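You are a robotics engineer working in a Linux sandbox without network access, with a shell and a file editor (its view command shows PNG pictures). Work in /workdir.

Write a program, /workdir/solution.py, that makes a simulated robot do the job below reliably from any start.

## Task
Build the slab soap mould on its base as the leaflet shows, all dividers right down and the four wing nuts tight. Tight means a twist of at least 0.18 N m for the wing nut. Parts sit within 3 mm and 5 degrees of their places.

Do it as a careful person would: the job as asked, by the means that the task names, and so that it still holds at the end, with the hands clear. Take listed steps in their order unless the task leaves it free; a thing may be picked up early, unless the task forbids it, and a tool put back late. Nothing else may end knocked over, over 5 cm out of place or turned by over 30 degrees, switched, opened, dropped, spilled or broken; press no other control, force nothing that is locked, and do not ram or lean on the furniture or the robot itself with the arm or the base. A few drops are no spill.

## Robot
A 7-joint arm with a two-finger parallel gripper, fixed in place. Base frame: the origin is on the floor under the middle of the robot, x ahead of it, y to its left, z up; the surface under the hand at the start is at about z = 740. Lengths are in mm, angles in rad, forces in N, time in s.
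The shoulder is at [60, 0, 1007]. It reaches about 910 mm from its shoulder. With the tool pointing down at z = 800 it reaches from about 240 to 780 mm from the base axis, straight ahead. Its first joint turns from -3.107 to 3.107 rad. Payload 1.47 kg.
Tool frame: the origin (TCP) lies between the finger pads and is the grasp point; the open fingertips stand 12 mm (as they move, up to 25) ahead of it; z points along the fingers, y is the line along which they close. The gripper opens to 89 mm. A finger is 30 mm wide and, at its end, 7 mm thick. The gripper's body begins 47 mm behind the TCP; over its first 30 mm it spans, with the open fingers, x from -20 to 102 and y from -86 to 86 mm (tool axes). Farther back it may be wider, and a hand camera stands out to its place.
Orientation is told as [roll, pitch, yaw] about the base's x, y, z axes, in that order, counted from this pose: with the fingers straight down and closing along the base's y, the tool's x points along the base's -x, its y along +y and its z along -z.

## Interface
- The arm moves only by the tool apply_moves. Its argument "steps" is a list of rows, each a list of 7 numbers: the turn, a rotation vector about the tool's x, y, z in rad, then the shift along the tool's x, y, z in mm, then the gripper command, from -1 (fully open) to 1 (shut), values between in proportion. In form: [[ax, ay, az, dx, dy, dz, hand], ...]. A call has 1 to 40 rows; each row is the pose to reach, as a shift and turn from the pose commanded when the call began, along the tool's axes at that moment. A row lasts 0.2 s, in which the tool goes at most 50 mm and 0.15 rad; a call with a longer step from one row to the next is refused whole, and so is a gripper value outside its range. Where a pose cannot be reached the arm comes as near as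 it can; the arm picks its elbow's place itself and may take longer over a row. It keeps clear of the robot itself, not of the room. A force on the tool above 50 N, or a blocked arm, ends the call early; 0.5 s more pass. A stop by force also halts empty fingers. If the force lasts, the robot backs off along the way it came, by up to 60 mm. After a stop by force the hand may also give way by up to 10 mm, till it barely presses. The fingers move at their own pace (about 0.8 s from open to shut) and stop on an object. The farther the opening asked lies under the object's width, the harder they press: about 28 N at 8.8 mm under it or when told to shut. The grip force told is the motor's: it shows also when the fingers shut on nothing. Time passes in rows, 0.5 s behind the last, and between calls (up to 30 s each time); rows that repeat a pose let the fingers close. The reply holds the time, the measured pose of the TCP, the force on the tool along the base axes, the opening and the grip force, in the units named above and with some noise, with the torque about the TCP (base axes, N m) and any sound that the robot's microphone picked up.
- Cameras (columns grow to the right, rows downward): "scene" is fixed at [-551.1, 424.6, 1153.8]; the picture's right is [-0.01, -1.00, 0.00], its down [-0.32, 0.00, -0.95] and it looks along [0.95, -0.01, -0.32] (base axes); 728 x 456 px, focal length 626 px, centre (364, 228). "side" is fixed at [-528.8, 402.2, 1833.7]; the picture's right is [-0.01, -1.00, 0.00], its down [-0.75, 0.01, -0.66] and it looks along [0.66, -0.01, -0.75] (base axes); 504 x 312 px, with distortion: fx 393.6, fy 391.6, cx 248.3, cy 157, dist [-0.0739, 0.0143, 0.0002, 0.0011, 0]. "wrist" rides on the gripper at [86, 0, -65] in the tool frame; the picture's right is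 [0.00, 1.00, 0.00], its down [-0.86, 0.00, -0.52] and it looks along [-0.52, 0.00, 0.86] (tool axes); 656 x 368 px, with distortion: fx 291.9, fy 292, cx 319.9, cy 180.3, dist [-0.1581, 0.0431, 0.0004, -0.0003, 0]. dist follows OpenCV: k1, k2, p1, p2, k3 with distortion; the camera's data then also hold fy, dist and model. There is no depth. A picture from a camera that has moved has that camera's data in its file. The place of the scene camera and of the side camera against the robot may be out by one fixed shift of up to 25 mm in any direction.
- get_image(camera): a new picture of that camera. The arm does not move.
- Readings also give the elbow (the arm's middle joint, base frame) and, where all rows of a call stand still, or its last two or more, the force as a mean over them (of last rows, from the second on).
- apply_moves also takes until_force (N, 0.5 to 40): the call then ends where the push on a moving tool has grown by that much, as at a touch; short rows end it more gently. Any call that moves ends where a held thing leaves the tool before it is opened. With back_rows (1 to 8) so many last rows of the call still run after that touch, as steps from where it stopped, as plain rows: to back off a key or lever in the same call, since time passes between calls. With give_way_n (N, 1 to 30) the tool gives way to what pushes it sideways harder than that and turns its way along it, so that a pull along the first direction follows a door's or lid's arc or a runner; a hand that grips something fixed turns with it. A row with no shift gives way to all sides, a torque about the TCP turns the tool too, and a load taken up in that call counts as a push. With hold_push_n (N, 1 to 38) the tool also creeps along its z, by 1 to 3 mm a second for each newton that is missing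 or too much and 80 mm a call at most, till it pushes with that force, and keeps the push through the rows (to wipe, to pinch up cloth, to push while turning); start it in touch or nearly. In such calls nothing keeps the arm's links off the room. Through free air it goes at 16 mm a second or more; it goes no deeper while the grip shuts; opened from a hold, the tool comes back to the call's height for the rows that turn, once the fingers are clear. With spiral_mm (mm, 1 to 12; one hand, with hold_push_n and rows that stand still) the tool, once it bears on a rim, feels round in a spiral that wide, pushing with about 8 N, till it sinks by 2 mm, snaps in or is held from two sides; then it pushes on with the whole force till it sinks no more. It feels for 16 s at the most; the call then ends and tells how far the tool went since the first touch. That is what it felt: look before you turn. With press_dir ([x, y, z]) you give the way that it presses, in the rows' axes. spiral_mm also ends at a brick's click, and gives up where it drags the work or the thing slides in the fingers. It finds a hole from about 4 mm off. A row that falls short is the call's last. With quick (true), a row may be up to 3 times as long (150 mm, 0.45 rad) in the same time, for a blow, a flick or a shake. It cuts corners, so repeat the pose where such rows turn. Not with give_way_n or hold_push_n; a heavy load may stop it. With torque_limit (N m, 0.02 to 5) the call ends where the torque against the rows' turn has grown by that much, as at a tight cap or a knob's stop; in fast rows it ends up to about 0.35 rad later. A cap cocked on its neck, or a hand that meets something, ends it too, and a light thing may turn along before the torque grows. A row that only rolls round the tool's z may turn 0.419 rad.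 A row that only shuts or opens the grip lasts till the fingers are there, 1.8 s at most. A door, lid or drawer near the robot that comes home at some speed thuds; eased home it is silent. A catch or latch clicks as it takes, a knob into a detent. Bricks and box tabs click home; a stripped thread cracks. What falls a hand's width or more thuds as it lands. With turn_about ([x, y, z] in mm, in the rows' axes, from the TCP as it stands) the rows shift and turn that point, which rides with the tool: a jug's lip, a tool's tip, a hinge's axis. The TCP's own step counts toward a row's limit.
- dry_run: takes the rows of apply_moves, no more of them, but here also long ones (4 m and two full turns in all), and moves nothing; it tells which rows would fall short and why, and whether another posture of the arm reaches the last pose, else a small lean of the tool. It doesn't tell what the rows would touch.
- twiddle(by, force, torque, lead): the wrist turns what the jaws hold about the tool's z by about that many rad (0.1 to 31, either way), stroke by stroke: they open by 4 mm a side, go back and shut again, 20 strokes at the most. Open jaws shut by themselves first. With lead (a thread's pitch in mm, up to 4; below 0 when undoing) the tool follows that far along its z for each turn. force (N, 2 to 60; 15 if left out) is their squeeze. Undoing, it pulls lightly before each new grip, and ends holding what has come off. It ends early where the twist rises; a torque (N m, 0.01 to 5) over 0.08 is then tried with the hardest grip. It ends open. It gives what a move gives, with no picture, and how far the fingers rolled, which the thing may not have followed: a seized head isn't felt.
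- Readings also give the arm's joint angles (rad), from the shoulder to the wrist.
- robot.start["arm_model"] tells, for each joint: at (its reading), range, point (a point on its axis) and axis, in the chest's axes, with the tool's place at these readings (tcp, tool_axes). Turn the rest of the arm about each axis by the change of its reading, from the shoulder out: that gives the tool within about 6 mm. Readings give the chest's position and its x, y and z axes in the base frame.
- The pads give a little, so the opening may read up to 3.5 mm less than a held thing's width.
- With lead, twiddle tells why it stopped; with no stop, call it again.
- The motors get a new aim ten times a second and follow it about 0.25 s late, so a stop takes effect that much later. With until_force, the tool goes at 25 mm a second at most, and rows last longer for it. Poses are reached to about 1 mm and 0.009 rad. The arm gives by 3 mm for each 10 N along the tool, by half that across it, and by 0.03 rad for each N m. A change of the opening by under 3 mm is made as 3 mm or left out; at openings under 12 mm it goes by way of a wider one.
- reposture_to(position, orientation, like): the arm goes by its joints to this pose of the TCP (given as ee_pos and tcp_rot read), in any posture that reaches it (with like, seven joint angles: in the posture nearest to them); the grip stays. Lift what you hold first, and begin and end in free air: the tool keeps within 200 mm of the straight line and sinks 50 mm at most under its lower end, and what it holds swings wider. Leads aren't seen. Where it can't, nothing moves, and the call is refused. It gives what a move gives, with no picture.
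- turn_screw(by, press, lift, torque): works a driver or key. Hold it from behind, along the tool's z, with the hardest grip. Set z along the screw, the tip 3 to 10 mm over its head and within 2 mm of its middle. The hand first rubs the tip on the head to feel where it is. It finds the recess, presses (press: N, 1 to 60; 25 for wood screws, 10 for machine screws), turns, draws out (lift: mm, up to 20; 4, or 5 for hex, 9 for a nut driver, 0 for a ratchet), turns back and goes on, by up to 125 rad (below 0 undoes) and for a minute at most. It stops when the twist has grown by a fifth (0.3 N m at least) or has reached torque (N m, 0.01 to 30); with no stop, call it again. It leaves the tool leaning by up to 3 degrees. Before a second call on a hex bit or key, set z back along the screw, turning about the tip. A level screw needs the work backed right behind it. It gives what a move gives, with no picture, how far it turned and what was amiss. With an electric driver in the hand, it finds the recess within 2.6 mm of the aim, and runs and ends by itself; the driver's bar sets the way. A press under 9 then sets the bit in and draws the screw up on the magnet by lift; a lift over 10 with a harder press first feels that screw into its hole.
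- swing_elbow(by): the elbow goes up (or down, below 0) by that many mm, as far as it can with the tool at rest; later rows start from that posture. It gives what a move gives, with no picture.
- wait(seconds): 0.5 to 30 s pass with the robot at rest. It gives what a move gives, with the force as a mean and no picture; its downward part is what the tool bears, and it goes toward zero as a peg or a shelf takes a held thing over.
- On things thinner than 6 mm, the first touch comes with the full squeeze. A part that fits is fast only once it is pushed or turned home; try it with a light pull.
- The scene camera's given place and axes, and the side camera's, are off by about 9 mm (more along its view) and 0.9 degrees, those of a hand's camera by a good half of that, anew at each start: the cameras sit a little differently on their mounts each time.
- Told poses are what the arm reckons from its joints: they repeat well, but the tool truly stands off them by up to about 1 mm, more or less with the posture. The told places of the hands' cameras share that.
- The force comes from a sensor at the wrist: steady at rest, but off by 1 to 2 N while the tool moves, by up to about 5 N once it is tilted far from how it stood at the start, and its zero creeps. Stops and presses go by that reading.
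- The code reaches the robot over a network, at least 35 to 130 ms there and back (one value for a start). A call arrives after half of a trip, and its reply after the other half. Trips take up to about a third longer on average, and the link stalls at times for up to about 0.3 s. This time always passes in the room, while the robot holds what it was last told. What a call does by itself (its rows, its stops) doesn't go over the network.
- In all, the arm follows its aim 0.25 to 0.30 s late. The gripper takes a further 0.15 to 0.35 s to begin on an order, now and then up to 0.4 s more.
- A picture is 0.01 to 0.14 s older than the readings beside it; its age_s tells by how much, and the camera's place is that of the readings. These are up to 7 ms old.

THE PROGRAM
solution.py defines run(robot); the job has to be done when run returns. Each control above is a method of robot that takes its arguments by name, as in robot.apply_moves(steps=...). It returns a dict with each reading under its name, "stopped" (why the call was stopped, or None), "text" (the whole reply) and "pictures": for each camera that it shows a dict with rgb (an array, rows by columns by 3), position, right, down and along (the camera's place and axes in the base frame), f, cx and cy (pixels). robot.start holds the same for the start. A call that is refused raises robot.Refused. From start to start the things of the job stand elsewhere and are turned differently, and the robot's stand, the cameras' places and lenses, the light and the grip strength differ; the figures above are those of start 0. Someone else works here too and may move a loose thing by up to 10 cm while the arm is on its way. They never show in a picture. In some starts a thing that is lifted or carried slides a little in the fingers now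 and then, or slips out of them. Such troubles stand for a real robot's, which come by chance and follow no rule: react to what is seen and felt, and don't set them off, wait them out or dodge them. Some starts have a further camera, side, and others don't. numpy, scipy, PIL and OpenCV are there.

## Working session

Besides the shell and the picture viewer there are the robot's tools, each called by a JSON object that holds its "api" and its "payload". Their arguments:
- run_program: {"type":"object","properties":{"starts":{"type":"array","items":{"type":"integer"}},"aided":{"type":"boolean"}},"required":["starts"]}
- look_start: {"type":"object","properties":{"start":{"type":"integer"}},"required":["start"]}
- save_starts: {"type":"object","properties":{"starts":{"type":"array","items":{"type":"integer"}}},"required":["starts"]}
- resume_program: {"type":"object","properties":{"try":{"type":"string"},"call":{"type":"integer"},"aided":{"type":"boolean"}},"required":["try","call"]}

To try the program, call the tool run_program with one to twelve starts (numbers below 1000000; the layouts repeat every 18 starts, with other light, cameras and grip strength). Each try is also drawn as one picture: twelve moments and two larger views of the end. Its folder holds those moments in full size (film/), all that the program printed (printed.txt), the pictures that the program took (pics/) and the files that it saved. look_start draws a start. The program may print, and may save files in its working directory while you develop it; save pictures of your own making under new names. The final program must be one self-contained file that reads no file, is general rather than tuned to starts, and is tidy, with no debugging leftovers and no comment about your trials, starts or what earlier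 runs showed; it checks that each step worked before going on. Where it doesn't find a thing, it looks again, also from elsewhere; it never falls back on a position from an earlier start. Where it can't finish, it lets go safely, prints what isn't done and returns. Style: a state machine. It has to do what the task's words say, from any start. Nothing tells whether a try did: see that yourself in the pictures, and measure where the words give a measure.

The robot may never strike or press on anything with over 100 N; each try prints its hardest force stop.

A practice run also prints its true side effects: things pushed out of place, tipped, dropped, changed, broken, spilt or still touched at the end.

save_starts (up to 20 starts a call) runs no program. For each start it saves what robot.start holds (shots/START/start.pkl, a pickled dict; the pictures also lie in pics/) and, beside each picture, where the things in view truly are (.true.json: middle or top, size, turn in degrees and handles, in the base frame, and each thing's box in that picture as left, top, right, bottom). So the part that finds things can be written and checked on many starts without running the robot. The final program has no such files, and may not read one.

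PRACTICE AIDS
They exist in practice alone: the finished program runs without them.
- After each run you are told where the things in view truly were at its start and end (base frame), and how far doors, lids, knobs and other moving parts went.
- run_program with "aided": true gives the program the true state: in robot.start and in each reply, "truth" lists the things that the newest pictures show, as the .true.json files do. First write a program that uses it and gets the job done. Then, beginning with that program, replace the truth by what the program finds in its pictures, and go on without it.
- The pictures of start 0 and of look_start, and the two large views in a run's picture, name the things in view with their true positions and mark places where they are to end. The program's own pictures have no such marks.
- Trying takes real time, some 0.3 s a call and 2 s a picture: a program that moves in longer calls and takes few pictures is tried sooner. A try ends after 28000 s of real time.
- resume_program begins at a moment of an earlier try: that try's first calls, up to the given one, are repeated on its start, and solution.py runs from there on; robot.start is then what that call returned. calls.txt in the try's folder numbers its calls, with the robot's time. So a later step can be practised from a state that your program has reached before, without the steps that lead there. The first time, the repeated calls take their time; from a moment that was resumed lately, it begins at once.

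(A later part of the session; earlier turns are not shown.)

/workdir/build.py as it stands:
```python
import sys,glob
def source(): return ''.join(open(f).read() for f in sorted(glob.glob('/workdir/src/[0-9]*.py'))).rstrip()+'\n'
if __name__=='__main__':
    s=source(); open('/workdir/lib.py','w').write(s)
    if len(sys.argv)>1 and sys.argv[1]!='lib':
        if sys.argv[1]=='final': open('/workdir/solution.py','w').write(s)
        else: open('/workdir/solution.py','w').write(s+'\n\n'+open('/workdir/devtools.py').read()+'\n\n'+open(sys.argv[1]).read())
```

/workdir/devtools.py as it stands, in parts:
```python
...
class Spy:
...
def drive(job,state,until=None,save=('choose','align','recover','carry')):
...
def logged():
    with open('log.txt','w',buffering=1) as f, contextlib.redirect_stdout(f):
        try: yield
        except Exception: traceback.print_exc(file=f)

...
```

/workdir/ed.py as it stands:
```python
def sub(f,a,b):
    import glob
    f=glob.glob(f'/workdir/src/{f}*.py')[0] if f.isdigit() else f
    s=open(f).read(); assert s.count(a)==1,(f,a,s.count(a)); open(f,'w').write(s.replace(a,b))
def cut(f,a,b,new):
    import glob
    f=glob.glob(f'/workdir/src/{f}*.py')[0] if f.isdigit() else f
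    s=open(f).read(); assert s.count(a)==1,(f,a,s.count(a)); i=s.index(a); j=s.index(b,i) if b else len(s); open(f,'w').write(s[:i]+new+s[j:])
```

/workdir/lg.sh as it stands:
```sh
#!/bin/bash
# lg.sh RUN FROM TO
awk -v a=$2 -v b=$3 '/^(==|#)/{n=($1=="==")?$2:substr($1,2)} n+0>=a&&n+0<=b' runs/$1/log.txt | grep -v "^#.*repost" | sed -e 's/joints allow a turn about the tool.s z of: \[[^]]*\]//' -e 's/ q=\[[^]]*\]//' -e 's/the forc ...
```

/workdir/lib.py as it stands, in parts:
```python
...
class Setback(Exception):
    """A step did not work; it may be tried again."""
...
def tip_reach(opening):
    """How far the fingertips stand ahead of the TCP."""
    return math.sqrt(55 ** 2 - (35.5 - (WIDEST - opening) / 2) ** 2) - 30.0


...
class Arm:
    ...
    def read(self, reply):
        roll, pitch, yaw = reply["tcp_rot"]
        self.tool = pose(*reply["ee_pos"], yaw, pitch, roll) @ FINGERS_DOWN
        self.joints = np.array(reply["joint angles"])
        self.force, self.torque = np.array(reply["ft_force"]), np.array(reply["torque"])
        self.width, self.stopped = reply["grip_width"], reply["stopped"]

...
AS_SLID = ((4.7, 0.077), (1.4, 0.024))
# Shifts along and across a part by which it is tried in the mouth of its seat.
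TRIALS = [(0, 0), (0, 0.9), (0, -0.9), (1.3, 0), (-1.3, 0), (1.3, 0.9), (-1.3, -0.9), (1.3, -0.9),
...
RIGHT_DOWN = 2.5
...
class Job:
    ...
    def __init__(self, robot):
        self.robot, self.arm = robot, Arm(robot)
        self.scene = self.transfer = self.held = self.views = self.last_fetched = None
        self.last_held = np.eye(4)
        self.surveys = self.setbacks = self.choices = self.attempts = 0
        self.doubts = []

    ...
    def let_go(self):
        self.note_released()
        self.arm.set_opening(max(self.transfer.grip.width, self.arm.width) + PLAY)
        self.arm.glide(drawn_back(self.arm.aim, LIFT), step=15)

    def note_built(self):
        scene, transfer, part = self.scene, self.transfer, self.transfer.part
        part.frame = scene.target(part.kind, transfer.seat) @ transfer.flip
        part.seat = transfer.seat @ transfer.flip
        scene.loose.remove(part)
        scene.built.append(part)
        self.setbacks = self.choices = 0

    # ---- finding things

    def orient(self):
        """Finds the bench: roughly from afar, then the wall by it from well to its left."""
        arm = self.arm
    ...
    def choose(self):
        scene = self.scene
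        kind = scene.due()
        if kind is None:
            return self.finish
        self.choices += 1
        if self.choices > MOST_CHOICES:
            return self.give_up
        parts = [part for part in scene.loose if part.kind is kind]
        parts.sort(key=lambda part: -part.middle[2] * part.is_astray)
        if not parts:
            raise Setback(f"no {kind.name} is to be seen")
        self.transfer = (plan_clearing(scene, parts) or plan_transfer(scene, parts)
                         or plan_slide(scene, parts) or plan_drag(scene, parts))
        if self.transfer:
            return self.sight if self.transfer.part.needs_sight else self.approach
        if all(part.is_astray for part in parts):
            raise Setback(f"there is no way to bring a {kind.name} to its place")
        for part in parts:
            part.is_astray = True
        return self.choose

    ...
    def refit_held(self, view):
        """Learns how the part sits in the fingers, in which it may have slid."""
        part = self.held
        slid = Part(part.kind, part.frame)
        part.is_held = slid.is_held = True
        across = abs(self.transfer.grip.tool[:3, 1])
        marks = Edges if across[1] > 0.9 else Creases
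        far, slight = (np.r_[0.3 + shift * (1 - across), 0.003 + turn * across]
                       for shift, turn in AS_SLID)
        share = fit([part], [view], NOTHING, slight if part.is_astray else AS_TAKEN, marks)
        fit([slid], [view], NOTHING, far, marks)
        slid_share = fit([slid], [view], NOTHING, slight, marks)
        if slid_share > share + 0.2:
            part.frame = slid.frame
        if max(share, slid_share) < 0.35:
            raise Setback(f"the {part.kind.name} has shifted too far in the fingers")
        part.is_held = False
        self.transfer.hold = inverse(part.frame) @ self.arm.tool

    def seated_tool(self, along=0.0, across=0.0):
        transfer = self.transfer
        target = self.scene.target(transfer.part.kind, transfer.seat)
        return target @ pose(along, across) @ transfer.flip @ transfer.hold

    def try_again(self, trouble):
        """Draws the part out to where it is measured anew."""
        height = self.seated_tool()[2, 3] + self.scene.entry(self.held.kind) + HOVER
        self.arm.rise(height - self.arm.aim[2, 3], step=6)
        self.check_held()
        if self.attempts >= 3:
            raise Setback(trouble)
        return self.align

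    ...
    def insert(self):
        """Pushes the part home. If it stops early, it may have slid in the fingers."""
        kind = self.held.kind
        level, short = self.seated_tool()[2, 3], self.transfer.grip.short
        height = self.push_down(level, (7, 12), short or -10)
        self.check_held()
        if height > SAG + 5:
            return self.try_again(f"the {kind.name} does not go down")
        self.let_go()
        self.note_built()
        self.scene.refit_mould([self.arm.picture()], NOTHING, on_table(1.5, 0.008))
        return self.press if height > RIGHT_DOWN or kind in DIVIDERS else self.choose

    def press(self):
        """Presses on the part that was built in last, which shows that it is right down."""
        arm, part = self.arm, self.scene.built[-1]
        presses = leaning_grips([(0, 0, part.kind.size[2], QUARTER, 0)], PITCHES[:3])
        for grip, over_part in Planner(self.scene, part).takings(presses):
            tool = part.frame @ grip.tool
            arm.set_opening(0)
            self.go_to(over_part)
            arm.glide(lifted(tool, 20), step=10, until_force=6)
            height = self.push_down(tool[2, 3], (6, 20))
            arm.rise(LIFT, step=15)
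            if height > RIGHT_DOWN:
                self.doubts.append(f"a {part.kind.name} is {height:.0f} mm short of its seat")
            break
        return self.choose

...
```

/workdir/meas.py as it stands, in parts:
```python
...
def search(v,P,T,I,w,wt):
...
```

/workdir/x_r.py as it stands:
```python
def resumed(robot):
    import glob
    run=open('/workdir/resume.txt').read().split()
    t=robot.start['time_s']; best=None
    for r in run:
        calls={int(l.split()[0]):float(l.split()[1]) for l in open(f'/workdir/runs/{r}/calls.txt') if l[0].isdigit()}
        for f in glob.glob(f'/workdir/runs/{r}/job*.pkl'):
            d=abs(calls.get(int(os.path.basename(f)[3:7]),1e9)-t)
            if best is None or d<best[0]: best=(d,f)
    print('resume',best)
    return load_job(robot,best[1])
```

```bash
cd /workdir && cat > q51.py <<'E'
import glob,re,numpy as np
rows=[];N=0
for f in sorted(glob.glob('runs/0*/log.txt')):
    run=int(f.split('/')[1][:3])
    if run<28: continue
    L=open(f).read().split('\n')
    prev=''
    for i,l in enumerate(L):
        if not l.startswith('== '): continue
        st=l.split()[2]
        if st=='align' and 'nut' not in l and prev=='carry':
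            B=[]
            for m in L[i+1:i+14]:
                if m.startswith('== '): break
                B.append(m)
            fits=[m for m in B if m.startswith('   fit') and 'base' not in m]; H=[m for m in B if 'HELD' in m]
            if len(fits)<3 or not H or any('REFIT' in m for m in B): prev=st; continue
            sh=[float(re.search(r'x1 ([\d.]+)',m).group(1)) for m in fits]
            d=np.array(re.search(r'\[(.*)\]',H[0]).group(1).split(),float); t=float(H[0].split('tilt')[1].split()[0]); N+=1
            flag=sh[2]>sh[0]+0.2
            if flag or 'SLID' in H[0] or sh[0]<0.6:
                nxt=[m.split()[2] for m in L[i+1:] if m.startswith('== ')]; k=nxt.index('choose') if 'choose' in nxt else 9
                print(f.split('/')[1],l.split()[1],l.split()[3],d,t,'share',sh[0],sh[2],'FLAG' if flag else '',re.search(r'\[.*\]',fits[1]).group(0),' '.join(s[:3] for s in nxt[:k]))
        prev=st
print(N)
E
python3 q51.py
```

```text
029_start4 238 long [ 2.7  0.  -0.4] 0.0 share 0.8 0.76  [1.13 -0.24 -1.14 | 1 -18 -0] ent ins rel
029_start9 147 end [ 0.8 -0.3  0.3] 0.0 share 0.6 0.91 FLAG [-2.52 0.61 4.05 | -3 8 -3] ent ali ent ali ent ins rec car set sur
029_start9 339 end [ 1.  -0.8  0. ] 0.0 share 0.54 0.92 FLAG [-1.12 0.23 1.01 | -1 10 -1] ent ali ent ali ent rec car set sur
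029_start9 556 end [0.6 0.  0.2] 0.0 share 0.57 0.56  [-0.85 0.07 0.65 | -0 5 -0] ent ins rel
033_start3 128 end [-0.8 -0.8 -2.9] 0.0 share 0.4 0.9 FLAG [1.63 -0.11 -3.39 | 0 -21 0] ent ins rel
033_start3 154 long [ 2.6 -0.1 -0. ] 0.0 share 0.86 0.91  [0.53 -0.19 0.90 | 1 -12 2] ent ins rel
033_start3 356 clamp [-0.3  0.3 -4.3] 0.0 share 0.5 0.94 FLAG [0.00 -0.09 -4.00 | 0 -7 0] ent ins rel
033_start5 317 cross [ 0.3  6.4 -0.6] 23.0 share 0.12 0.09  [-0.20 0.22 3.52 | 1 -33 -2] rec car set sur
033_start5 371 cross [ 0.1  5.3 -0.7] 17.0 share 0.15 0.14  [-0.28 -0.08 -1.78 | -1 -12 -1] rec
033_start6 325 cross [-0.1  0.6 -5. ] 0.0 share 0.52 1.0 FLAG [0.18 0.40 -6.96 | -2 -27 -1] ent ins rel
033_start6 348 cross [-1.4  0.9 -6.6] 0.0 share 0.52 1.0 FLAG [0.06 0.36 -8.25 | -2 -17 -1] ent ins rel
033_start6 428 cross [-2.5  0.7  0.1] 0.0 share 1.0 1.0  [-0.80 0.26 -2.93 | -1 -8 0] ent ins rel
033_start6 485 clamp [ 0.6  0.1 -4.1] 0.0 share 0.51 0.96 FLAG [0.00 0.04 -3.84 | -0 -2 -1] ent ins rel
033_start7 62 side [ 0.7 -0.4 -6.5] 0.0 share 0.4 1.0 FLAG [0.34 0.05 -6.31 | -0 -3 -1] ent ins rel
033_start7 317 long [ 0.6 -0.6 -3.5] 0.0 share 0.84 0.9  [1.01 -0.31 -0.89 | 0 -49 -1] ent ins ali ent ins ali ent ins rec car set sur
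033_start7 591 clamp [-1.7 -1.2 -3.8] 3.0 share 0.42 0.94 FLAG [-0.15 0.11 -3.90 | 0 -62 -4] ent ins rel
033_start8 312 cross [-2.3  0.8 -7.2] 1.0 share 0.52 1.0 FLAG [0.18 0.33 -7.86 | 2 -59 -0] ent ins rel
034_start7 317 long [ 0.6 -1.  -3.7] 0.0 share 0.82 0.86  [0.29 -0.03 -1.38 | 1 -35 -0] ent car set sur
035_start16 63 side [ 0.  -0.3 -6.5] 0.0 share 0.39 1.0 FLAG [-0.20 0.25 -6.52 | -1 -2 -2] ent ins
035_start16 139 end [  1.2  -0.5 -25.5] 5.0 share 0.33 0.57 FLAG [-0.46 -0.06 -19.86 | 0 -140 -0] ent ali ent ali ent rec car set sur
035_start16 306 end [ 0.4  0.2 -0.3] 0.0 share 0.44 0.44  [1.23 -0.08 -1.90 | 0 -14 0] ent ins
035_start16 357 long [ 1.1 -0.4 -3.8] 0.0 share 0.85 0.96  [-0.24 -0.23 -1.56 | 1 -33 -2] ent ins pre
035_start16 431 cross [-1.9  0.4 -4.7] 0.0 share 1.0 1.0  [-0.68 0.34 -2.61 | 1 -14 -0] ent ins pre
035_start18 61 side [  0.1   0.1 -25. ] 0.0 share 0.02 1.0 FLAG [-0.87 0.22 -24.58 | -1 -2 -0] ent ins
035_start18 135 end [ 0.5 -0.6 -1.7] 2.0 share 0.46 0.83 FLAG [0.27 0.19 -2.63 | -1 -13 2] ent ins
035_start18 208 long [ 0.5 -0.2 -3.2] 0.0 share 0.68 0.98 FLAG [0.46 0.07 -1.43 | -0 -42 1] ent ins pre
035_start18 239 cross [-0.5 -1.1 -2.3] 0.0 share 0.87 1.0  [0.48 0.02 -2.36 | -0 -37 1] ent ins pre
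035_start19 113 end [-0.4  0.2  0.6] 0.0 share 0.48 0.52  [-0.72 -0.08 1.47 | 0 31 -1] ent ins
035_start23 161 long [1.3 0.3 0.6] 0.0 share 0.59 0.54  [0.12 -0.29 2.12 | -0 -37 0] ent ins pre
035_start23 187 long [ -0.4   0.2 -24.6] 0.0 share 0.48 0.57  [-0.39 0.46 -6.47 | -2 -70 -1] ent ins rec car set sur
035_start23 248 long [ 0.5 -0.4  0.3] 0.0 share 0.55 0.6  [-0.29 -0.28 2.02 | -0 -33 1] ent ins pre
035_start23 352 cross [-2.7 -0.4 -0. ] 0.0 share 1.0 1.0  [1.08 -0.13 1.23 | 0 -13 -0] ent ins pre
036_start16 240 long [-0.2 -0.2 -6.9] 0.0 share 0.87 0.96  [1.01 -0.33 -4.83 | 1 -57 -0] ent ins pre
036_start16 413 cross [ -1.8   0.  -26.8] 0.0 share 0.55 1.0 FLAG [0.25 -0.11 -17.48 | 6 -83 -3] ent ins pre
036_start18 127 end [-0.6 -0.1 -7.1] 0.0 share 0.35 0.98 FLAG [-0.63 -0.05 -7.03 | 0 -5 -2] ent ins
036_start23 138 end [ 0.2  0.1 -7.4] 0.0 share 0.41 0.84 FLAG [-0.70 -0.20 -6.38 | 1 5 0] ent ins
036_start23 296 cross [-2.3 -0.5 -5.1] 0.0 share 0.98 0.96  [-0.30 -0.27 -3.05 | -1 -25 -0] ent ins pre
036_start24 62 side [-0.3  0.7 -3.2] 0.0 share 0.39 1.0 FLAG [-0.33 0.30 -3.20 | -1 -1 -3] ent ins
036_start24 339 cross [-1.4 -1.  -5.2] 0.0 share 1.0 1.0  [-1.18 0.07 -7.01 | -2 -2 -3] ent ins pre
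036_start25 147 end [-0.4  0.3  0.8] 0.0 share 0.78 1.0 FLAG [-1.64 0.09 0.23 | -0 15 -3] ent ins
036_start25 261 cross [ 0.4 -0.3 -3. ] 0.0 share 0.66 1.0 FLAG [-0.13 -0.09 -5.60 | -1 13 -1] ent ins pre
036_start25 289 cross [ 0.4  0.1 -5.7] 0.0 share 0.52 1.0 FLAG [-0.20 0.01 -7.19 | -2 -23 -1] ent ins pre
036_start26 82 side [-0.3  1.  -4.2] 0.0 share 0.43 0.98 FLAG [-0.83 0.04 -3.21 | -0 3 -2] ent ins
036_start26 134 end [ 0.2  1.1 -3.9] 1.0 share 0.52 0.78 FLAG [0.81 0.05 -3.03 | -0 -25 -1] ent ins
036_start26 299 cross [-1.  -0.4 -4.1] 0.0 share 1.0 1.0  [-0.59 -0.20 -3.65 | 1 9 0] ent ins pre
036_start26 365 clamp [-67.1  -1.2  -0.5] 0.0 share 0.62 0.61  [-0.00 0.41 -0.53 | -0 5 2] ent ali ent ali ent rec car set sur
036_start27 338 cross [ 0.4  0.7 -6.1] 0.0 share 0.54 0.93 FLAG [2.74 -0.03 -5.46 | 0 -76 -2] ent ins pre
036_start28 190 long [0.1 0.7 0.2] 0.0 share 0.57 0.64  [-1.00 0.19 2.21 | 0 -25 -1] ent ins pre
036_start30 114 end [ 0.2  0.2 -4.4] 0.0 share 0.46 0.94 FLAG [-0.23 -0.11 -5.22 | 0 17 2] ent ins
036_start30 236 cross [ 0.4  0.5 -4.3] 0.0 share 0.98 1.0  [-0.26 -0.16 -5.01 | -1 -8 2] ent ins pre
036_start30 298 cross [  0.6  -0.3 -23.7] 0.0 share 0.58 0.93 FLAG [-3.22 0.28 -16.67 | -6 -79 2] ent ali ent ins pre
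038_start1 211 end [-1.3 -1.3  0.4] 0.0 share 0.36 0.56  [-0.88 -0.02 0.09 | 0 24 1] rec car set sur
038_start3 66 side [-0.7  0.8 -7.1] 0.0 share 0.33 1.0 FLAG [-0.69 0.02 -6.07 | -0 -1 -1] ent ins
038_start3 114 end [-0.3  0.4 -4.8] 0.0 share 0.49 0.98 FLAG [-0.24 -0.14 -4.31 | 1 -0 -0] ent ins
038_start4 322 end [-0.3 -0.4 -4. ] 4.0 share 0.4 0.86 FLAG [1.05 -0.18 -4.33 | 1 -38 0] ent ins
038_start5 1034 clamp [-0.8  0.2  0.7] 180.0 share 0.75 0.77  [0.04 -0.14 -0.09 | 0 -7 3] ent ins
039_start6 267 long [ 0.2 -0.2 -1.2] 0.0 share 0.77 0.98 FLAG [1.82 -0.29 -1.28 | 1 -31 -0] ent ins pre
039_start6 415 cross [-2.1  1.  -1.3] 0.0 share 0.98 1.0  [0.53 0.35 -2.76 | -2 9 -1] ent ins pre
039_start7 575 cross [-1.6 -0.3 -6.6] 0.0 share 0.94 0.94  [-1.08 -0.35 -5.33 | 1 5 0] ent ins pre
039_start7 606 cross [-2.1 -0.7 -4.5] 0.0 share 0.98 1.0  [-1.22 0.02 -3.90 | 1 14 1] ent ins pre
041_start18 65 side [ 0.8 -0.1 -2.7] 0.0 share 0.41 1.0 FLAG [-0.22 0.08 -2.56 | -0 1 -2] ent ins
041_start18 145 end [ -0.5   0.9 -32.8] 1.0 share 0.08 0.77 FLAG [-0.36 0.03 -26.64 | -0 -62 1] ent ins pre
041_start18 224 long [  0.7   0.2 -21.2] 0.0 share 0.48 0.91 FLAG [2.30 0.29 -12.91 | -1 -136 1] ent ins ali ent ins pre
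041_start18 599 cross [-0.1 -0.7 -5.6] 0.0 share 0.52 0.98 FLAG [-0.05 0.25 -4.81 | -1 -54 1] ent ali ent ali ent rec car set sur
041_start18 1168 cross [ -1.4  -1.4 -36.3] 2.0 share 0.5 0.85 FLAG [1.51 0.05 -22.83 | -1 -226 2] ent ali ent ins pre
041_start24 201 long [ 0.3 -0.3 -2.7] 0.0 share 0.78 0.87  [2.21 -0.06 -2.90 | -1 -53 2] ent ins pre
041_start24 376 cross [ -1.8  -0.2 -25.9] 0.0 share 0.57 1.0 FLAG [2.00 0.58 -18.94 | -6 -89 1] ent ins pre
041_start32 335 cross [-2.6 -1.  -0.4] 0.0 share 0.98 1.0  [0.41 -0.10 -2.11 | 0 -13 1] ent ins pre
041_start35 126 side [ 0.   0.1 -7.1] 0.0 share 0.39 1.0 FLAG [0.10 0.14 -7.31 | -1 3 2] ent ins
041_start38 67 side [ 1.2 -0.4 -4.8] 3.0 share 0.54 1.0 FLAG [-0.19 -0.06 -4.25 | 0 52 -3] ent ins
041_start38 180 long [ 0.3 -0.5 -3.5] 0.0 share 0.57 0.97 FLAG [1.21 0.15 -1.91 | -1 -65 1] ent ins pre
621
```

```bash
cd /workdir && cat > q52.py <<'E'
import glob,re,numpy as np,collections
H=collections.defaultdict(list)
for f in sorted(glob.glob('runs/0*/log.txt')):
    run=int(f.split('/')[1][:3])
    if run<35: continue
    L=open(f).read().split('\n')
    for i,l in enumerate(L):
        if l.startswith('== ') and l.split()[2]=='press':
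            B=[]
            for m in L[i+1:i+14]:
                if m.startswith('== '): break
                if 'until_force' in m: B.append(m)
            if B:
                z=float(re.search(r'p=\[.*?, .*?, (.*?)\]',B[-1]).group(1)); r=eval(re.search(r' r=(\[.*?\])',B[-1]).group(1))
                H[l.split()[3]].append((z,f.split('/')[1],l.split()[1],len(B),round(abs(r[0])+abs(r[1]),2),'stopped' in B[-1]))
for k,v in H.items():
    z=np.array([a[0] for a in v]); m=np.median(z); print(k,len(z),m,np.percentile(z,[1,10,90,99]),[a for a in v if abs(a[0]-m)>1.6 or not a[-1]])
E
python3 q52.py; python3 -c "
exec(open('lib.py').read()); print(tip_reach(0))"; cat src/57_fallen.py
```

```text
long 84 852.3 [851.232 851.9   852.8   857.582] [(852.1, '035_start12', '188', 2, 0.0, False), (852.0, '035_start12', '224', 2, 0.0, False), (852.5, '035_start13', '198', 2, 0.01, False), (852.6, '035_start13', '227', 2, 0.0, False), (852.6, '035_start14', '181', 2, 0.01, False), (852.4, '035_start14', '209', 2, 0.0, False), (852.2, '035_start15', '172', 2, 0.0, False), (852.2, '035_start15', '200', 2, 0.0, False), (852.2, '035_start16', '340', 2, 0.01, False), (852.1, '035_start16', '385', 2, 0.0, False), (852.8, '035_start17', '178', 2, 0.01, False), (852.9, '035_start17', '208', 2, 0.0, False), (852.0, '035_start18', '192', 2, 0.01, False), (851.8, '035_start18', '219', 2, 0.0, False), (852.2, '035_start22', '194', 2, 0.01, False), (852.3, '035_start22', '223', 2, 0.0, False), (878.0, '041_start18', '253', 3, 0.02, True)]
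cross 170 852.3 [850.969 851.8   852.8   875.006] [(852.0, '035_start12', '254', 2, 0.0, False), (851.9, '035_start12', '284', 2, 0.0, False), (851.9, '035_start12', '312', 2, 0.01, False), (852.1, '035_start12', '342', 2, 0.01, False), (852.6, '035_start13', '257', 2, 0.0, False), (852.6, '035_start13', '287', 2, 0.0, False), (852.5, '035_start13', '317', 2, 0.0, False), (852.6, '035_start13', '346', 2, 0.01, False), (852.4, '035_start14', '239', 2, 0.0, False), (852.7, '035_start14', '269', 2, 0.0, False), (852.2, '035_start14', '297', 2, 0.0, False), (852.6, '035_start14', '325', 2, 0.0, False), (852.3, '035_start15', '286', 2, 0.01, False), (852.1, '035_start16', '414', 2, 0.0, False), (852.2, '035_start16', '443', 2, 0.0, False), (852.1, '035_start16', '503', 2, 0.0, False), (852.6, '035_start17', '270', 2, 0.0, False), (852.8, '035_start17', '330', 2, 0.01, False), (851.6, '035_start18', '250', 2, 0.0, False), (851.6, '035_start18', '278', 2, 0.0, False), (851.9, '035_start18', '307', 2, 0.0, False), (851.8, '035_start18', '336', 2, 0.0, False), (852.3, '035_start19', '252', 2, 0.01, False), (852.4, '035_start19', '280', 2, 0.0, False), (852.2, '035_start22', '252', 2, 0.01, False), (852.2, '035_start22', '280', 2, 0.0, False), (852.2, '035_start22', '309', 2, 0.0, False), (852.2, '035_start22', '338', 2, 0.0, False), (852.3, '035_start23', '311', 2, 0.01, False), (883.7, '041_start18', '1194', 3, 0.01, True), (871.1, '041_start18', '1225', 3, 0.01, True), (884.8, '041_start18', '1614', 3, 0.0, True)]
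side 3 836.8 [835.624 835.84  853.04  856.694] [(857.1, '038_start0', '143', 3, 0.0, True)]
end 2 836.1 [836.002 836.02  836.18  836.198] []
clamp 1 851.4 [851.4 851.4 851.4 851.4] []
24.275132427291233
# ---------------------------------------------------------------- finding parts that have fallen

ROUGHLY_PLACED = np.array([2.0, 3.5, 3.5, 0.12, 0.012, 0.012])
CLOSELY_PLACED = np.array([1.0, 1.0, 1.0, 0.02, 0.008, 0.008])


class Wire:
    """Points on the edges of an oblong slab, each with its edge's way and its faces' normals.

    Notches in the slab's far and near rim are (place, width, depth); a tab has a depth below 0.
    """

    def __init__(self, size, frame, far=(), near=()):
        length, width, thick = size
        outline = []
        for side, notches in ((1, near), (-1, far)):
            rim = [(-length / 2, 0)]
            for x, wide, deep in sorted(notches):
                rim += [(x - wide / 2, 0), (x - wide / 2, deep), (x + wide / 2, deep),
                        (x + wide / 2, 0)]
            outline += [(side * x, side * (y - width / 2), 0) for x, y in rim + [(length / 2, 0)]]
        sides = np.roll(outline, -1, 0) - outline
        normals = unit(np.cross(sides, UP))
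        lines = []
        for corner, side, normal, before in zip(outline, sides, normals, np.roll(normals, 1, 0)):
            lines += [(corner, side, normal, -UP), (corner + UP * thick, side, normal, UP)]
            if np.cross(before, normal)[2] > 0:
                lines.append((corner, UP * thick, before, normal))
        rows = [(start + way * (k + 0.5) / count, unit(way), first, second)
                for start, way, first, second in lines
                for count in [int(np.linalg.norm(way) / 5.5)] for k in range(count)]
        points, *vectors = map(np.array, zip(*rows))
        self.points = place(frame, points)
        self.ways, *self.normals = (vector @ frame[:3, :3].T for vector in vectors)

    def facing(self, frames, eye):
        """For each pose, which of the points lie on a face that is turned to the eye."""
        eyes = np.einsum("...ji,...j->...i", frames[..., :3, :3], eye - frames[..., :3, 3])
        return np.maximum(*(eyes @ n.T - (self.points * n).sum(1) for n in self.normals)) > 0


ON_EDGE = pose(0, 2, 23, roll=math.pi / 2)
WIRES = {BASE: Wire((316, 212, PLATE), pose()),
         SIDE: Wire(SIDE.size, pose(), [(x, 5, 5) for x in CROSS_GROOVES]
                    + [(-END_GROOVE, 13, 5), (END_GROOVE, 13, 5)]),
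         END: Wire(END.size, pose(), [(x, 5, 4) for x in LONG_GROOVES]),
         LONG: Wire((222, 46, 4), ON_EDGE, [(x, 5, 23) for x in CROSS_GROOVES] + [(0, 26, -20)]),
         CROSS: Wire((166, 46, 4), ON_EDGE, [(0, 30, -20)], [(x, 5, 23) for x in LONG_GROOVES]),
         BAR: Wire(BAR.size, pose())}


class Creases(Edges):
    """All the edges of a part that rests in any way, whichever side of them is the brighter."""

    def _marks(self, part, view):
        wire, turn = WIRES[part.kind], part.frame[:3, :3].T
        shown = wire.facing(part.frame, view.eye)
        points, ways = place(part.frame, wire.points[shown]), wire.ways[shown] @ turn
        return points, ways, np.cross(ways, points - view.eye)

    def _strengths(self, part, view, lines):
        return np.maximum(np.linalg.norm(self._slopes(view.shades, lines), axis=2) - 0.02, 0)


class Traces:
    """The edges of a material in a view that no known thing accounts for, sorted by their way."""

    WAYS = np.arange(12) * math.pi / 12

    def __init__(self, view, material, known, blind):
        self.view = view
        across, down = (ndimage.gaussian_filter(view.shades, (0.8, 0.8, 0), order)
                        for order in ((0, 1, 0), (1, 0, 0)))
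        slope = 1000 * np.sqrt(((across + 1j * down) ** 2).sum(-1))
        edges = cv2.Canny(np.int16(slope.real), np.int16(slope.imag), 20, 45, L2gradient=True)
        for part in known:
            wire = WIRES[part.kind]
            shown = wire.facing(part.frame, view.eye)
            shown &= ~solids(known, part).hide(view.eye, place(part.frame, wire.points))
            dashes = wire.points[shown, None] + wire.ways[shown, None] * [[-4], [4]]
            dashes = view.project(place(part.frame, dashes))
            cv2.polylines(edges, np.int32(np.round(dashes[view.shows(dashes, -20).all(1)])),
                          False, 0, 3)
        edges = (edges > 0) & (ndimage.maximum_filter(view.likeness(material), 5) > 0.4)
        edges &= ~view.cover(Boxes.joined([view.hand, blind]))
        self.sets = [edges & (abs(wrap(np.angle(slope * 1j) - way, math.pi)) < 0.26)
                     for way in self.WAYS]
        gaps = np.array([cv2.distanceTransform(np.uint8(~s), cv2.DIST_L2, 3) for s in self.sets])
        bare = ndimage.binary_erosion(bench_colour(view), iterations=2)
        self.evidence = np.exp(-np.minimum(gaps, 9) ** 2 / 4) - bare

    def stretches(self):
        """The rays to both ends of each straight stretch of edge."""
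        for edges, way in zip(self.sets, self.WAYS):
            labels, _ = ndimage.label(edges, np.ones((3, 3)))
            for rows, columns in ndimage.value_indices(labels, ignore_value=0).values():
                if len(rows) > 22:
                    order = np.argsort(columns * math.cos(way) + rows * math.sin(way))
                    pixels = np.c_[columns, rows][order]
                    yield self.view.rays([pixels[1:5].mean(0), pixels[-5:-1].mean(0)])

    def at(self, points, ways):
        """The evidence for edges through the points: up to 1, and -1 on the bare bench."""
        pixels = self.view.project(points)
        right, down = np.moveaxis(self.view.project(points + ways) - pixels, -1, 0)
        way = np.int32(np.round(np.arctan2(down, right) / self.WAYS[1])) % len(self.WAYS)
        shown = self.view.shows(pixels)
        column, row = np.moveaxis(np.int32(np.round(pixels)) * shown[..., None], -1, 0)
        return self.evidence[way, row, column] * shown


def lines_in_space(traces, bench, longest, count):
    """Ends of the straight edges over the bench on which the views agree best."""
    heights = np.array([pair for pair in itertools.product(range(0, 130, 4), repeat=2)
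                        if np.ptp(pair) < 60]) + TABLE
    rated = []
    for trace in traces:
        eye = trace.view.eye
        for rays in trace.stretches():
            ends = eye + rays * ((heights - eye[2]) / np.minimum(rays[:, 2], -1e-3))[..., None]
            x, y, _ = place(inverse(bench), ends).T
            spans = ends[:, 1] - ends[:, 0]
            lengths = np.linalg.norm(spans, axis=1)
            fits = ((x > -BENCH_SPAN) & (x < 0) & (y < BENCH_DEPTH - 60)).all(0) & (y.mean(0) > 25)
            fits &= (abs(spans[:, 2]) < 0.6 * lengths) & (lengths < longest + 5)
            if fits.any():
                points = np.linspace(ends[fits, 0], ends[fits, 1], 7)
                support = sum(other.at(points, unit(spans[fits])).mean(0)
                              for other in traces if other is not trace)
                best = support.argmax()
                rated.append((support[best] * lengths[fits][best] ** 0.5, ends[fits][best]))
    lines = []
    for _, ends in sorted(rated, key=lambda pair: -pair[0]):
        if len(lines) < count and all(
                np.linalg.norm(np.cross(ends - start, unit(end - start)), axis=1).max() > 5
                for start, end in lines):
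            lines.append(ends)
    return lines


def support_for(kind, frames, traces):
    """For each pose of a part, how much of its edges the traces show."""
    wire, turns = WIRES[kind], frames[:, :3, :3].transpose(0, 2, 1)
    points, ways = wire.points[::3] @ turns + frames[:, None, :3, 3], wire.ways[::3] @ turns
    total = np.where(points[..., 2].min(1) > TABLE - 5, 0, -math.inf)
    for trace in traces:
        shown = wire.facing(frames, trace.view.eye)[:, ::3] & (total > -math.inf)[:, None]
        total += np.bincount(np.nonzero(shown)[0], trace.at(points[shown], ways[shown]),
                             len(frames))
    return total


def frame_along(kind, ends, traces):
    """(support, pose) of the likeliest part that has one of its long edges on the line."""
    way = unit(ends[1] - ends[0])
    line = pose(*ends.mean(0), math.atan2(way[1], way[0]), -math.asin(way[2]))
    length, width, height = 2 * kind.solid.halves[0]
    play = max(length - np.linalg.norm(ends[1] - ends[0]), 0) / 2 + 3
    frames = np.array([line @ pose(roll=roll) @ pose(0, y, -z) for z in (0, height)
                       for y in (-width / 2, width / 2) for roll in np.arange(0, 6.28, 0.105)])
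    rough = np.max([support_for(kind, frames @ pose(x), traces) for x in (-play, 0, play)], 0)
    frames = np.array([frame @ pose(x) for frame in frames[np.argsort(-rough)[:6]]
                       for x in np.arange(-play, play, 2.5)])
    support = support_for(kind, frames, traces)
    return support.max(), frames[support.argmax()]


def turn_right_way_up(part, earlier):
    """Tells top from bottom of a board or bar, which look alike, by a pose that it had before."""
    likeness = part.frame[:3, 0] @ earlier[:3, 0] + 2 * part.frame[2, 2]
    if part.kind in (SIDE, END, BAR) and likeness < 0:
        part.frame = part.frame @ pose(z=part.kind.size[2], pitch=math.pi)


def settle(part, views, others):
    """Fits a part that may rest in any way. Tells what share of its edges is borne out."""
    earlier = part.frame
    fit([part], views, others, ROUGHLY_PLACED, Creases)
    twins = [Part(part.kind, part.frame @ pose(yaw=turn))
             for turn in (0, math.pi)[:2 if part.kind in (SIDE, END) else 1]]
    shares = [fit([twin], views, others, CLOSELY_PLACED, Creases) for twin in twins]
    part.frame = twins[np.argmax(shares)].frame
    turn_right_way_up(part, earlier)
    return max(shares)


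def find_fallen(kind, count, views, bench, known, blind, guesses):
    """Looks for up to so many parts of a kind that rest in any way, besides the known ones."""
    parts = []
    while len(parts) < count:
        traces = [Traces(view, kind.material, known + parts, blind) for view in views]
        supported = sorted((frame_along(kind, ends, traces)
                            for ends in lines_in_space(traces, bench, kind.size[0], 20)),
                           key=lambda pair: -pair[0])
        tried = [Part(kind, frame, True) for frame in [f for _, f in supported[:8]] + guesses]
        others, before = solids(known + parts), len(parts)
        rated = [(settle(part, views, others), part) for part in tried]
        for share, part in sorted(rated, key=lambda pair: -pair[0]):
            if share > 0.55 and part.solid.gaps(solids(known + parts)).min() > -3:
                parts.append(part)
        if len(parts) == before:
            break
    return parts[:count]
```

```bash
cd /workdir && python3 - <<'E'
from ed import *
sub('80','''# Shifts along and across a part by which''','''# After a longer slide than this, a picture no longer tells how the part hangs.
LONGEST_SLIDE = 10.0
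# Shifts along and across a part by which''')
sub('80','''        self.surveys = self.setbacks = self.choices = self.attempts = 0
''','''        self.surveys = self.progress = self.setbacks = self.choices = self.attempts = 0
''')
sub('80','''        scene.built.append(part)
        self.setbacks = self.choices = 0
''','''        scene.built.append(part)

    def note_unseated(self):
        part = self.scene.built.pop()
        part.seat, part.is_astray = None, True
        self.scene.loose.append(part)
''')
sub('80','''        self.choices += 1
        if self.choices''','''        if len(scene.built) > self.progress:
            self.progress, self.setbacks, self.choices = len(scene.built), 0, 0
        self.choices += 1
        if self.choices''')
sub('80','''        if slid_share > share + 0.2:
            part.frame = slid.frame
        if max(share, slid_share) < 0.35:
            raise Setback(f"the {part.kind.name} has shifted too far in the fingers")
        part.is_held = False
        self.transfer.hold''','''        part.is_held = False
        has_slid = slid_share > share + 0.2
        if max(share, slid_share) < 0.35 or (
                has_slid and np.linalg.norm(slid.middle - part.middle) > LONGEST_SLIDE):
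            raise Setback(f"the {part.kind.name} has slid too far in the fingers")
        if has_slid:
            part.frame = slid.frame
        self.transfer.hold''')
sub('80','''    def try_again(self, trouble):
        """Draws the part out to where it is measured anew."""''','''    def try_again(self, trouble, most=3):
        """Draws the part out to where it is measured anew, up to so many attempts in one grip."""''')
sub('80','if self.attempts >= 3:','if self.attempts >= most:')
sub('80','''does not go down")
        self.let_go()''','''does not go down", 1)
        self.let_go()''')
sub('80','return self.press if height > RIGHT_DOWN or','return self.press if abs(height) > RIGHT_DOWN or')
sub('80','''            if height > RIGHT_DOWN:
                self.doubts.append(f"a {part.kind.name} is {height:.0f} mm short of its seat")
''','''            if abs(height) > RIGHT_DOWN:
                self.note_unseated()
                raise Setback(f"the {part.kind.name} is not right down in its seat")
''')
E
cat > x_f.py <<'E'
exec(open('/workdir/x_r.py').read())
def run(robot):
    with logged():
        robot=Spy(robot,False); robot.loud='all'
        job,state=resumed(robot); arm=job.arm
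        job.setbacks=0; job.progress=n0=len(job.scene.built)
        if robot.n==259: state=job.press
        drive(job,state,lambda j,s:s.__name__=='choose' and len(j.scene.built)>=n0+2 or j.setbacks>4,save=('choose','drag','recover'))
E
echo 041_start18 > resume.txt; python3 build.py x_f.py; ls runs/041_start18/job02*
```

```text
runs/041_start18/job0208_choose.pkl
runs/041_start18/job0221_carry.pkl
runs/041_start18/job0224_align.pkl
runs/041_start18/job0239_align.pkl
runs/041_start18/job0259_choose.pkl
runs/041_start18/job0269_carry.pkl
runs/041_start18/job0272_align.pkl
runs/041_start18/job0290_choose.pkl
```

{"api": "resume_program", "payload": {"try": "041_start18", "call": 259, "aided": true}}

```text
start 18: the program ran to its end; ended at 678 s after 161 calls; force stops 0; side effects: none; picture: runs/042_start18/film.png
truly, at the start (base frame, mm): mould base middle [361.0, 449.0, 791.0], turned -33.0 degrees; side board middle [170.0, 551.0, 765.0], turned -136.0 degrees; end board middle [138.0, 655.0, 765.0], turned -137.0 degrees; clamp bar middle [183.0, 356.0, 747.0], turned -139.0 degrees; side board middle [129.0, 591.0, 765.0], turned -137.0 degrees; end board middle [110.0, 711.0, 765.0], turned -123.0 degrees; clamp bar middle [366.0, 175.0, 747.0], turned 46.0 degrees; long divider middle [609.0, 194.0, 779.0], turned 42.0 degrees; long divider middle [631.0, 170.0, 779.0], turned 42.0 degrees; cross divider middle [523.0, 289.0, 779.0], turned 42.0 degrees; cross divider middle [545.0, 265.0, 779.0], turned 42.0 degrees; cross divider middle [566.0, 241.0, 779.0], turned 42.0 degrees; cross divider middle [588.0, 217.0, 779.0], turned 42.0 degrees; wing nut middle [378.0, 73.0, 748.0], turned 5.0 degrees; wing nut middle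 [472.0, 20.0, 748.0], turned -73.0 degrees; wing nut middle [500.0, 82.0, 750.0], turned 37.0 degrees
truly, at the end (base frame, mm): mould base middle [361.0, 449.0, 791.0], turned -33.0 degrees; side board middle [311.0, 373.0, 787.0], turned -33.0 degrees; end board middle [265.0, 512.0, 787.0], turned -123.0 degrees; clamp bar middle [183.0, 356.0, 747.0], turned -139.0 degrees; side board middle [410.0, 524.0, 787.0], turned 147.0 degrees; end board middle [457.0, 387.0, 787.0], turned 57.0 degrees; clamp bar middle [366.0, 175.0, 747.0], turned 46.0 degrees; long divider middle [376.0, 472.0, 795.0], turned -33.0 degrees; long divider middle [346.0, 427.0, 795.0], turned -33.0 degrees; cross divider middle [523.0, 289.0, 779.0], turned 42.0 degrees; cross divider middle [545.0, 265.0, 779.0], turned 42.0 degrees; cross divider middle [343.0, 462.0, 795.0], turned 57.0 degrees; cross divider middle [588.0, 217.0, 779.0], turned 42.0 degrees; wing nut middle [378.0, 73.0, 748.0], turned 5.0 degrees; wing nut middle [472.0, 20.0, 748.0], turned -73.0 degrees; wing nut middle [500.0, 82.0, 750.0], turned 37.0 degrees
```

{"api": "resume_program", "payload": {"try": "041_start18", "call": 224, "aided": true}}

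```text
start 18: the program ran to its end; ended at 562 s after 111 calls; force stops 0; side effects: none; picture: runs/043_start18/film.png
truly, at the start (base frame, mm): mould base middle [361.0, 449.0, 791.0], turned -33.0 degrees; side board middle [170.0, 551.0, 765.0], turned -136.0 degrees; end board middle [138.0, 655.0, 765.0], turned -137.0 degrees; clamp bar middle [183.0, 356.0, 747.0], turned -139.0 degrees; side board middle [129.0, 591.0, 765.0], turned -137.0 degrees; end board middle [110.0, 711.0, 765.0], turned -123.0 degrees; clamp bar middle [366.0, 175.0, 747.0], turned 46.0 degrees; long divider middle [609.0, 194.0, 779.0], turned 42.0 degrees; long divider middle [631.0, 170.0, 779.0], turned 42.0 degrees; cross divider middle [523.0, 289.0, 779.0], turned 42.0 degrees; cross divider middle [545.0, 265.0, 779.0], turned 42.0 degrees; cross divider middle [566.0, 241.0, 779.0], turned 42.0 degrees; cross divider middle [588.0, 217.0, 779.0], turned 42.0 degrees; wing nut middle [378.0, 73.0, 748.0], turned 5.0 degrees; wing nut middle [472.0, 20.0, 748.0], turned -73.0 degrees; wing nut middle [500.0, 82.0, 750.0], turned 37.0 degrees
truly, at the end (base frame, mm): mould base middle [361.0, 449.0, 791.0], turned -33.0 degrees; side board middle [311.0, 373.0, 787.0], turned -33.0 degrees; end board middle [267.0, 513.0, 787.0], turned -123.0 degrees; clamp bar middle [183.0, 356.0, 747.0], turned -139.0 degrees; side board middle [411.0, 524.0, 787.0], turned 147.0 degrees; end board middle [457.0, 386.0, 787.0], turned 56.0 degrees; clamp bar middle [366.0, 175.0, 747.0], turned 46.0 degrees; long divider middle [377.0, 471.0, 795.0], turned -34.0 degrees; long divider middle [348.0, 426.0, 795.0], turned -34.0 degrees; cross divider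 middle [523.0, 289.0, 779.0], turned 42.0 degrees; cross divider middle [545.0, 265.0, 779.0], turned 42.0 degrees; cross divider middle [566.0, 241.0, 779.0], turned 42.0 degrees; cross divider middle [588.0, 218.0, 779.0], turned 42.0 degrees; wing nut middle [378.0, 73.0, 748.0], turned 5.0 degrees; wing nut middle [472.0, 20.0, 748.0], turned -73.0 degrees; wing nut middle [500.0, 82.0, 750.0], turned 37.0 degrees
```

```bash
cd /workdir && for r in 042 043; do grep -v "^#\|^   fit\|TRUTH" runs/${r}_start18/log.txt | cut -c1-200 | awk '/^== /{printf "%s ",$3; next}{print ""; print}'; echo; echo; done; ./lg.sh 043_start18 224 240
```

```text
resume (0.0, '/workdir/runs/041_start18/job0259_choose.pkl')
press 
Setback in press: the long divider is not right down in its seat
recover survey 
   FOUND ['long divider [341. 432. 790.] yaw 137 tilt 93 | err [-1.2  0.1 -0.2] tilt 92'] {'side': 0, 'end ': 0, 'long': 0, 'cros': 0, 'clam': 0, 'wing': 0}
choose 
   PLAN long divider [341. 432. 790.] yaw 137 tilt 93 | err [-1.2  0.1 -0.2] tilt 92 || w=26 tips=[ 0.  6. 46.] dir=[-0.   -0.93 -0.36] tilt 27->69 SEAT
sight sight_fallen 
   SEEN long divider [341. 432. 790.] yaw 136 tilt 93 | err [-1.   0.5 -0.1] tilt 92
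choose 
   PLAN long divider [341. 432. 790.] yaw 136 tilt 93 | err [-1.   0.5 -0.1] tilt 92 || w=26 tips=[ 0.  6. 46.] dir=[-0.   -0.93 -0.36] tilt 28->69 SEAT
approach grasp carry align 
   REFIT long divider [342. 424. 880.] yaw 147 tilt 0 | err [ 0.3  0.3 -0.7] tilt 0

   HELD long divider true-model [-0.1 -0.9 -1.2] tilt 0 0.1 
enter insert press choose approach grasp carry align 
   HELD long divider true-model [ 0.1 -0.2 -0. ] tilt 0 0.3 
enter insert press choose approach grasp carry align 
   HELD cross divider true-model [-0.1 -1.1 -0.2] tilt 0 0.1 
enter insert press choose 


resume (0.0, '/workdir/runs/041_start18/job0224_align.pkl')
align 
Setback in align: the long divider has slid too far in the fingers

   HELD long divider true-model [  0.7   0.2 -21.2] tilt 0 0.4 SLID
recover carry set_down survey 
   FOUND [] {'side': 0, 'end ': 0, 'long': 0, 'cros': 0, 'clam': 0, 'wing': 0}
choose approach grasp carry align 
   HELD long divider true-model [0.8 0.4 0. ] tilt 0 0.1 
enter insert press choose approach grasp carry align 
   HELD long divider true-model [ 0.7 -0.5  0.2] tilt 0 0.0 
enter insert press choose 

== 224 align long divider t=348 real=0
   fit long dividerx1 0.45 [1.38 0.13 0.02 | -1 0 1]
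   fit long dividerx1 0.91 [2.01 0.17 -11.69 | -1 -146 1]
   fit long dividerx1 0.91 [0.43 0.03 -0.51 | -0 -3 1]
Setback in align: the long divider has slid too far in the fingers
   HELD long divider true-model [  0.7   0.2 -21.2] tilt 0 0.4 SLID
== 226 recover long divider t=349 real=1
TRUTH [('mould base', [361.0, 449.0, 791.0], -33.0, 0), ('side board', [311.0, 373.0, 787.0], -33.0, 0), ('end board', [266.0, 511.0, 787.0], -124.0, 0), ('clamp bar', [183.0, 356.0, 747.0], -139.0, 0
== 228 carry long divider t=351 real=3
== 231 set_down long divider t=362 real=11
#232 n=12 {uf: 4} t=365 p=[630.6, 170.8, 818.1] r=[0.0, 0.002, 0.738] F=[-0.4, -0.5, -0.1] M=[0.06, -0.08, 0.0] w=3.9 21.4  stopped in row 11: TOUCH
#233 n=2  t=366 p=[629.4, 171.0, 818.2] r=[0.0, 0.002, 0.738] F=[-0.9, -0.3, -0.3] M=[0.03, -0.12, 0.0] w=14.8 0.0 
#234 n=5  t=368 p=[630.1, 170.5, 883.1] r=[0.0, 0.002, 0.74] F=[-0.2, -0.8, -0.9] M=[0.1, -0.06, 0.01] w=14.8 0.2 
== 234 survey long divider t=368 real=13
#235 n=2  t=370 p=[622.7, 178.6, 875.7] r=[0.002, 0.01, 0.748] F=[-10.4, 8.1, -6.8] M=[-0.12, -0.3, -0.05] w=85.4 0.1 
```

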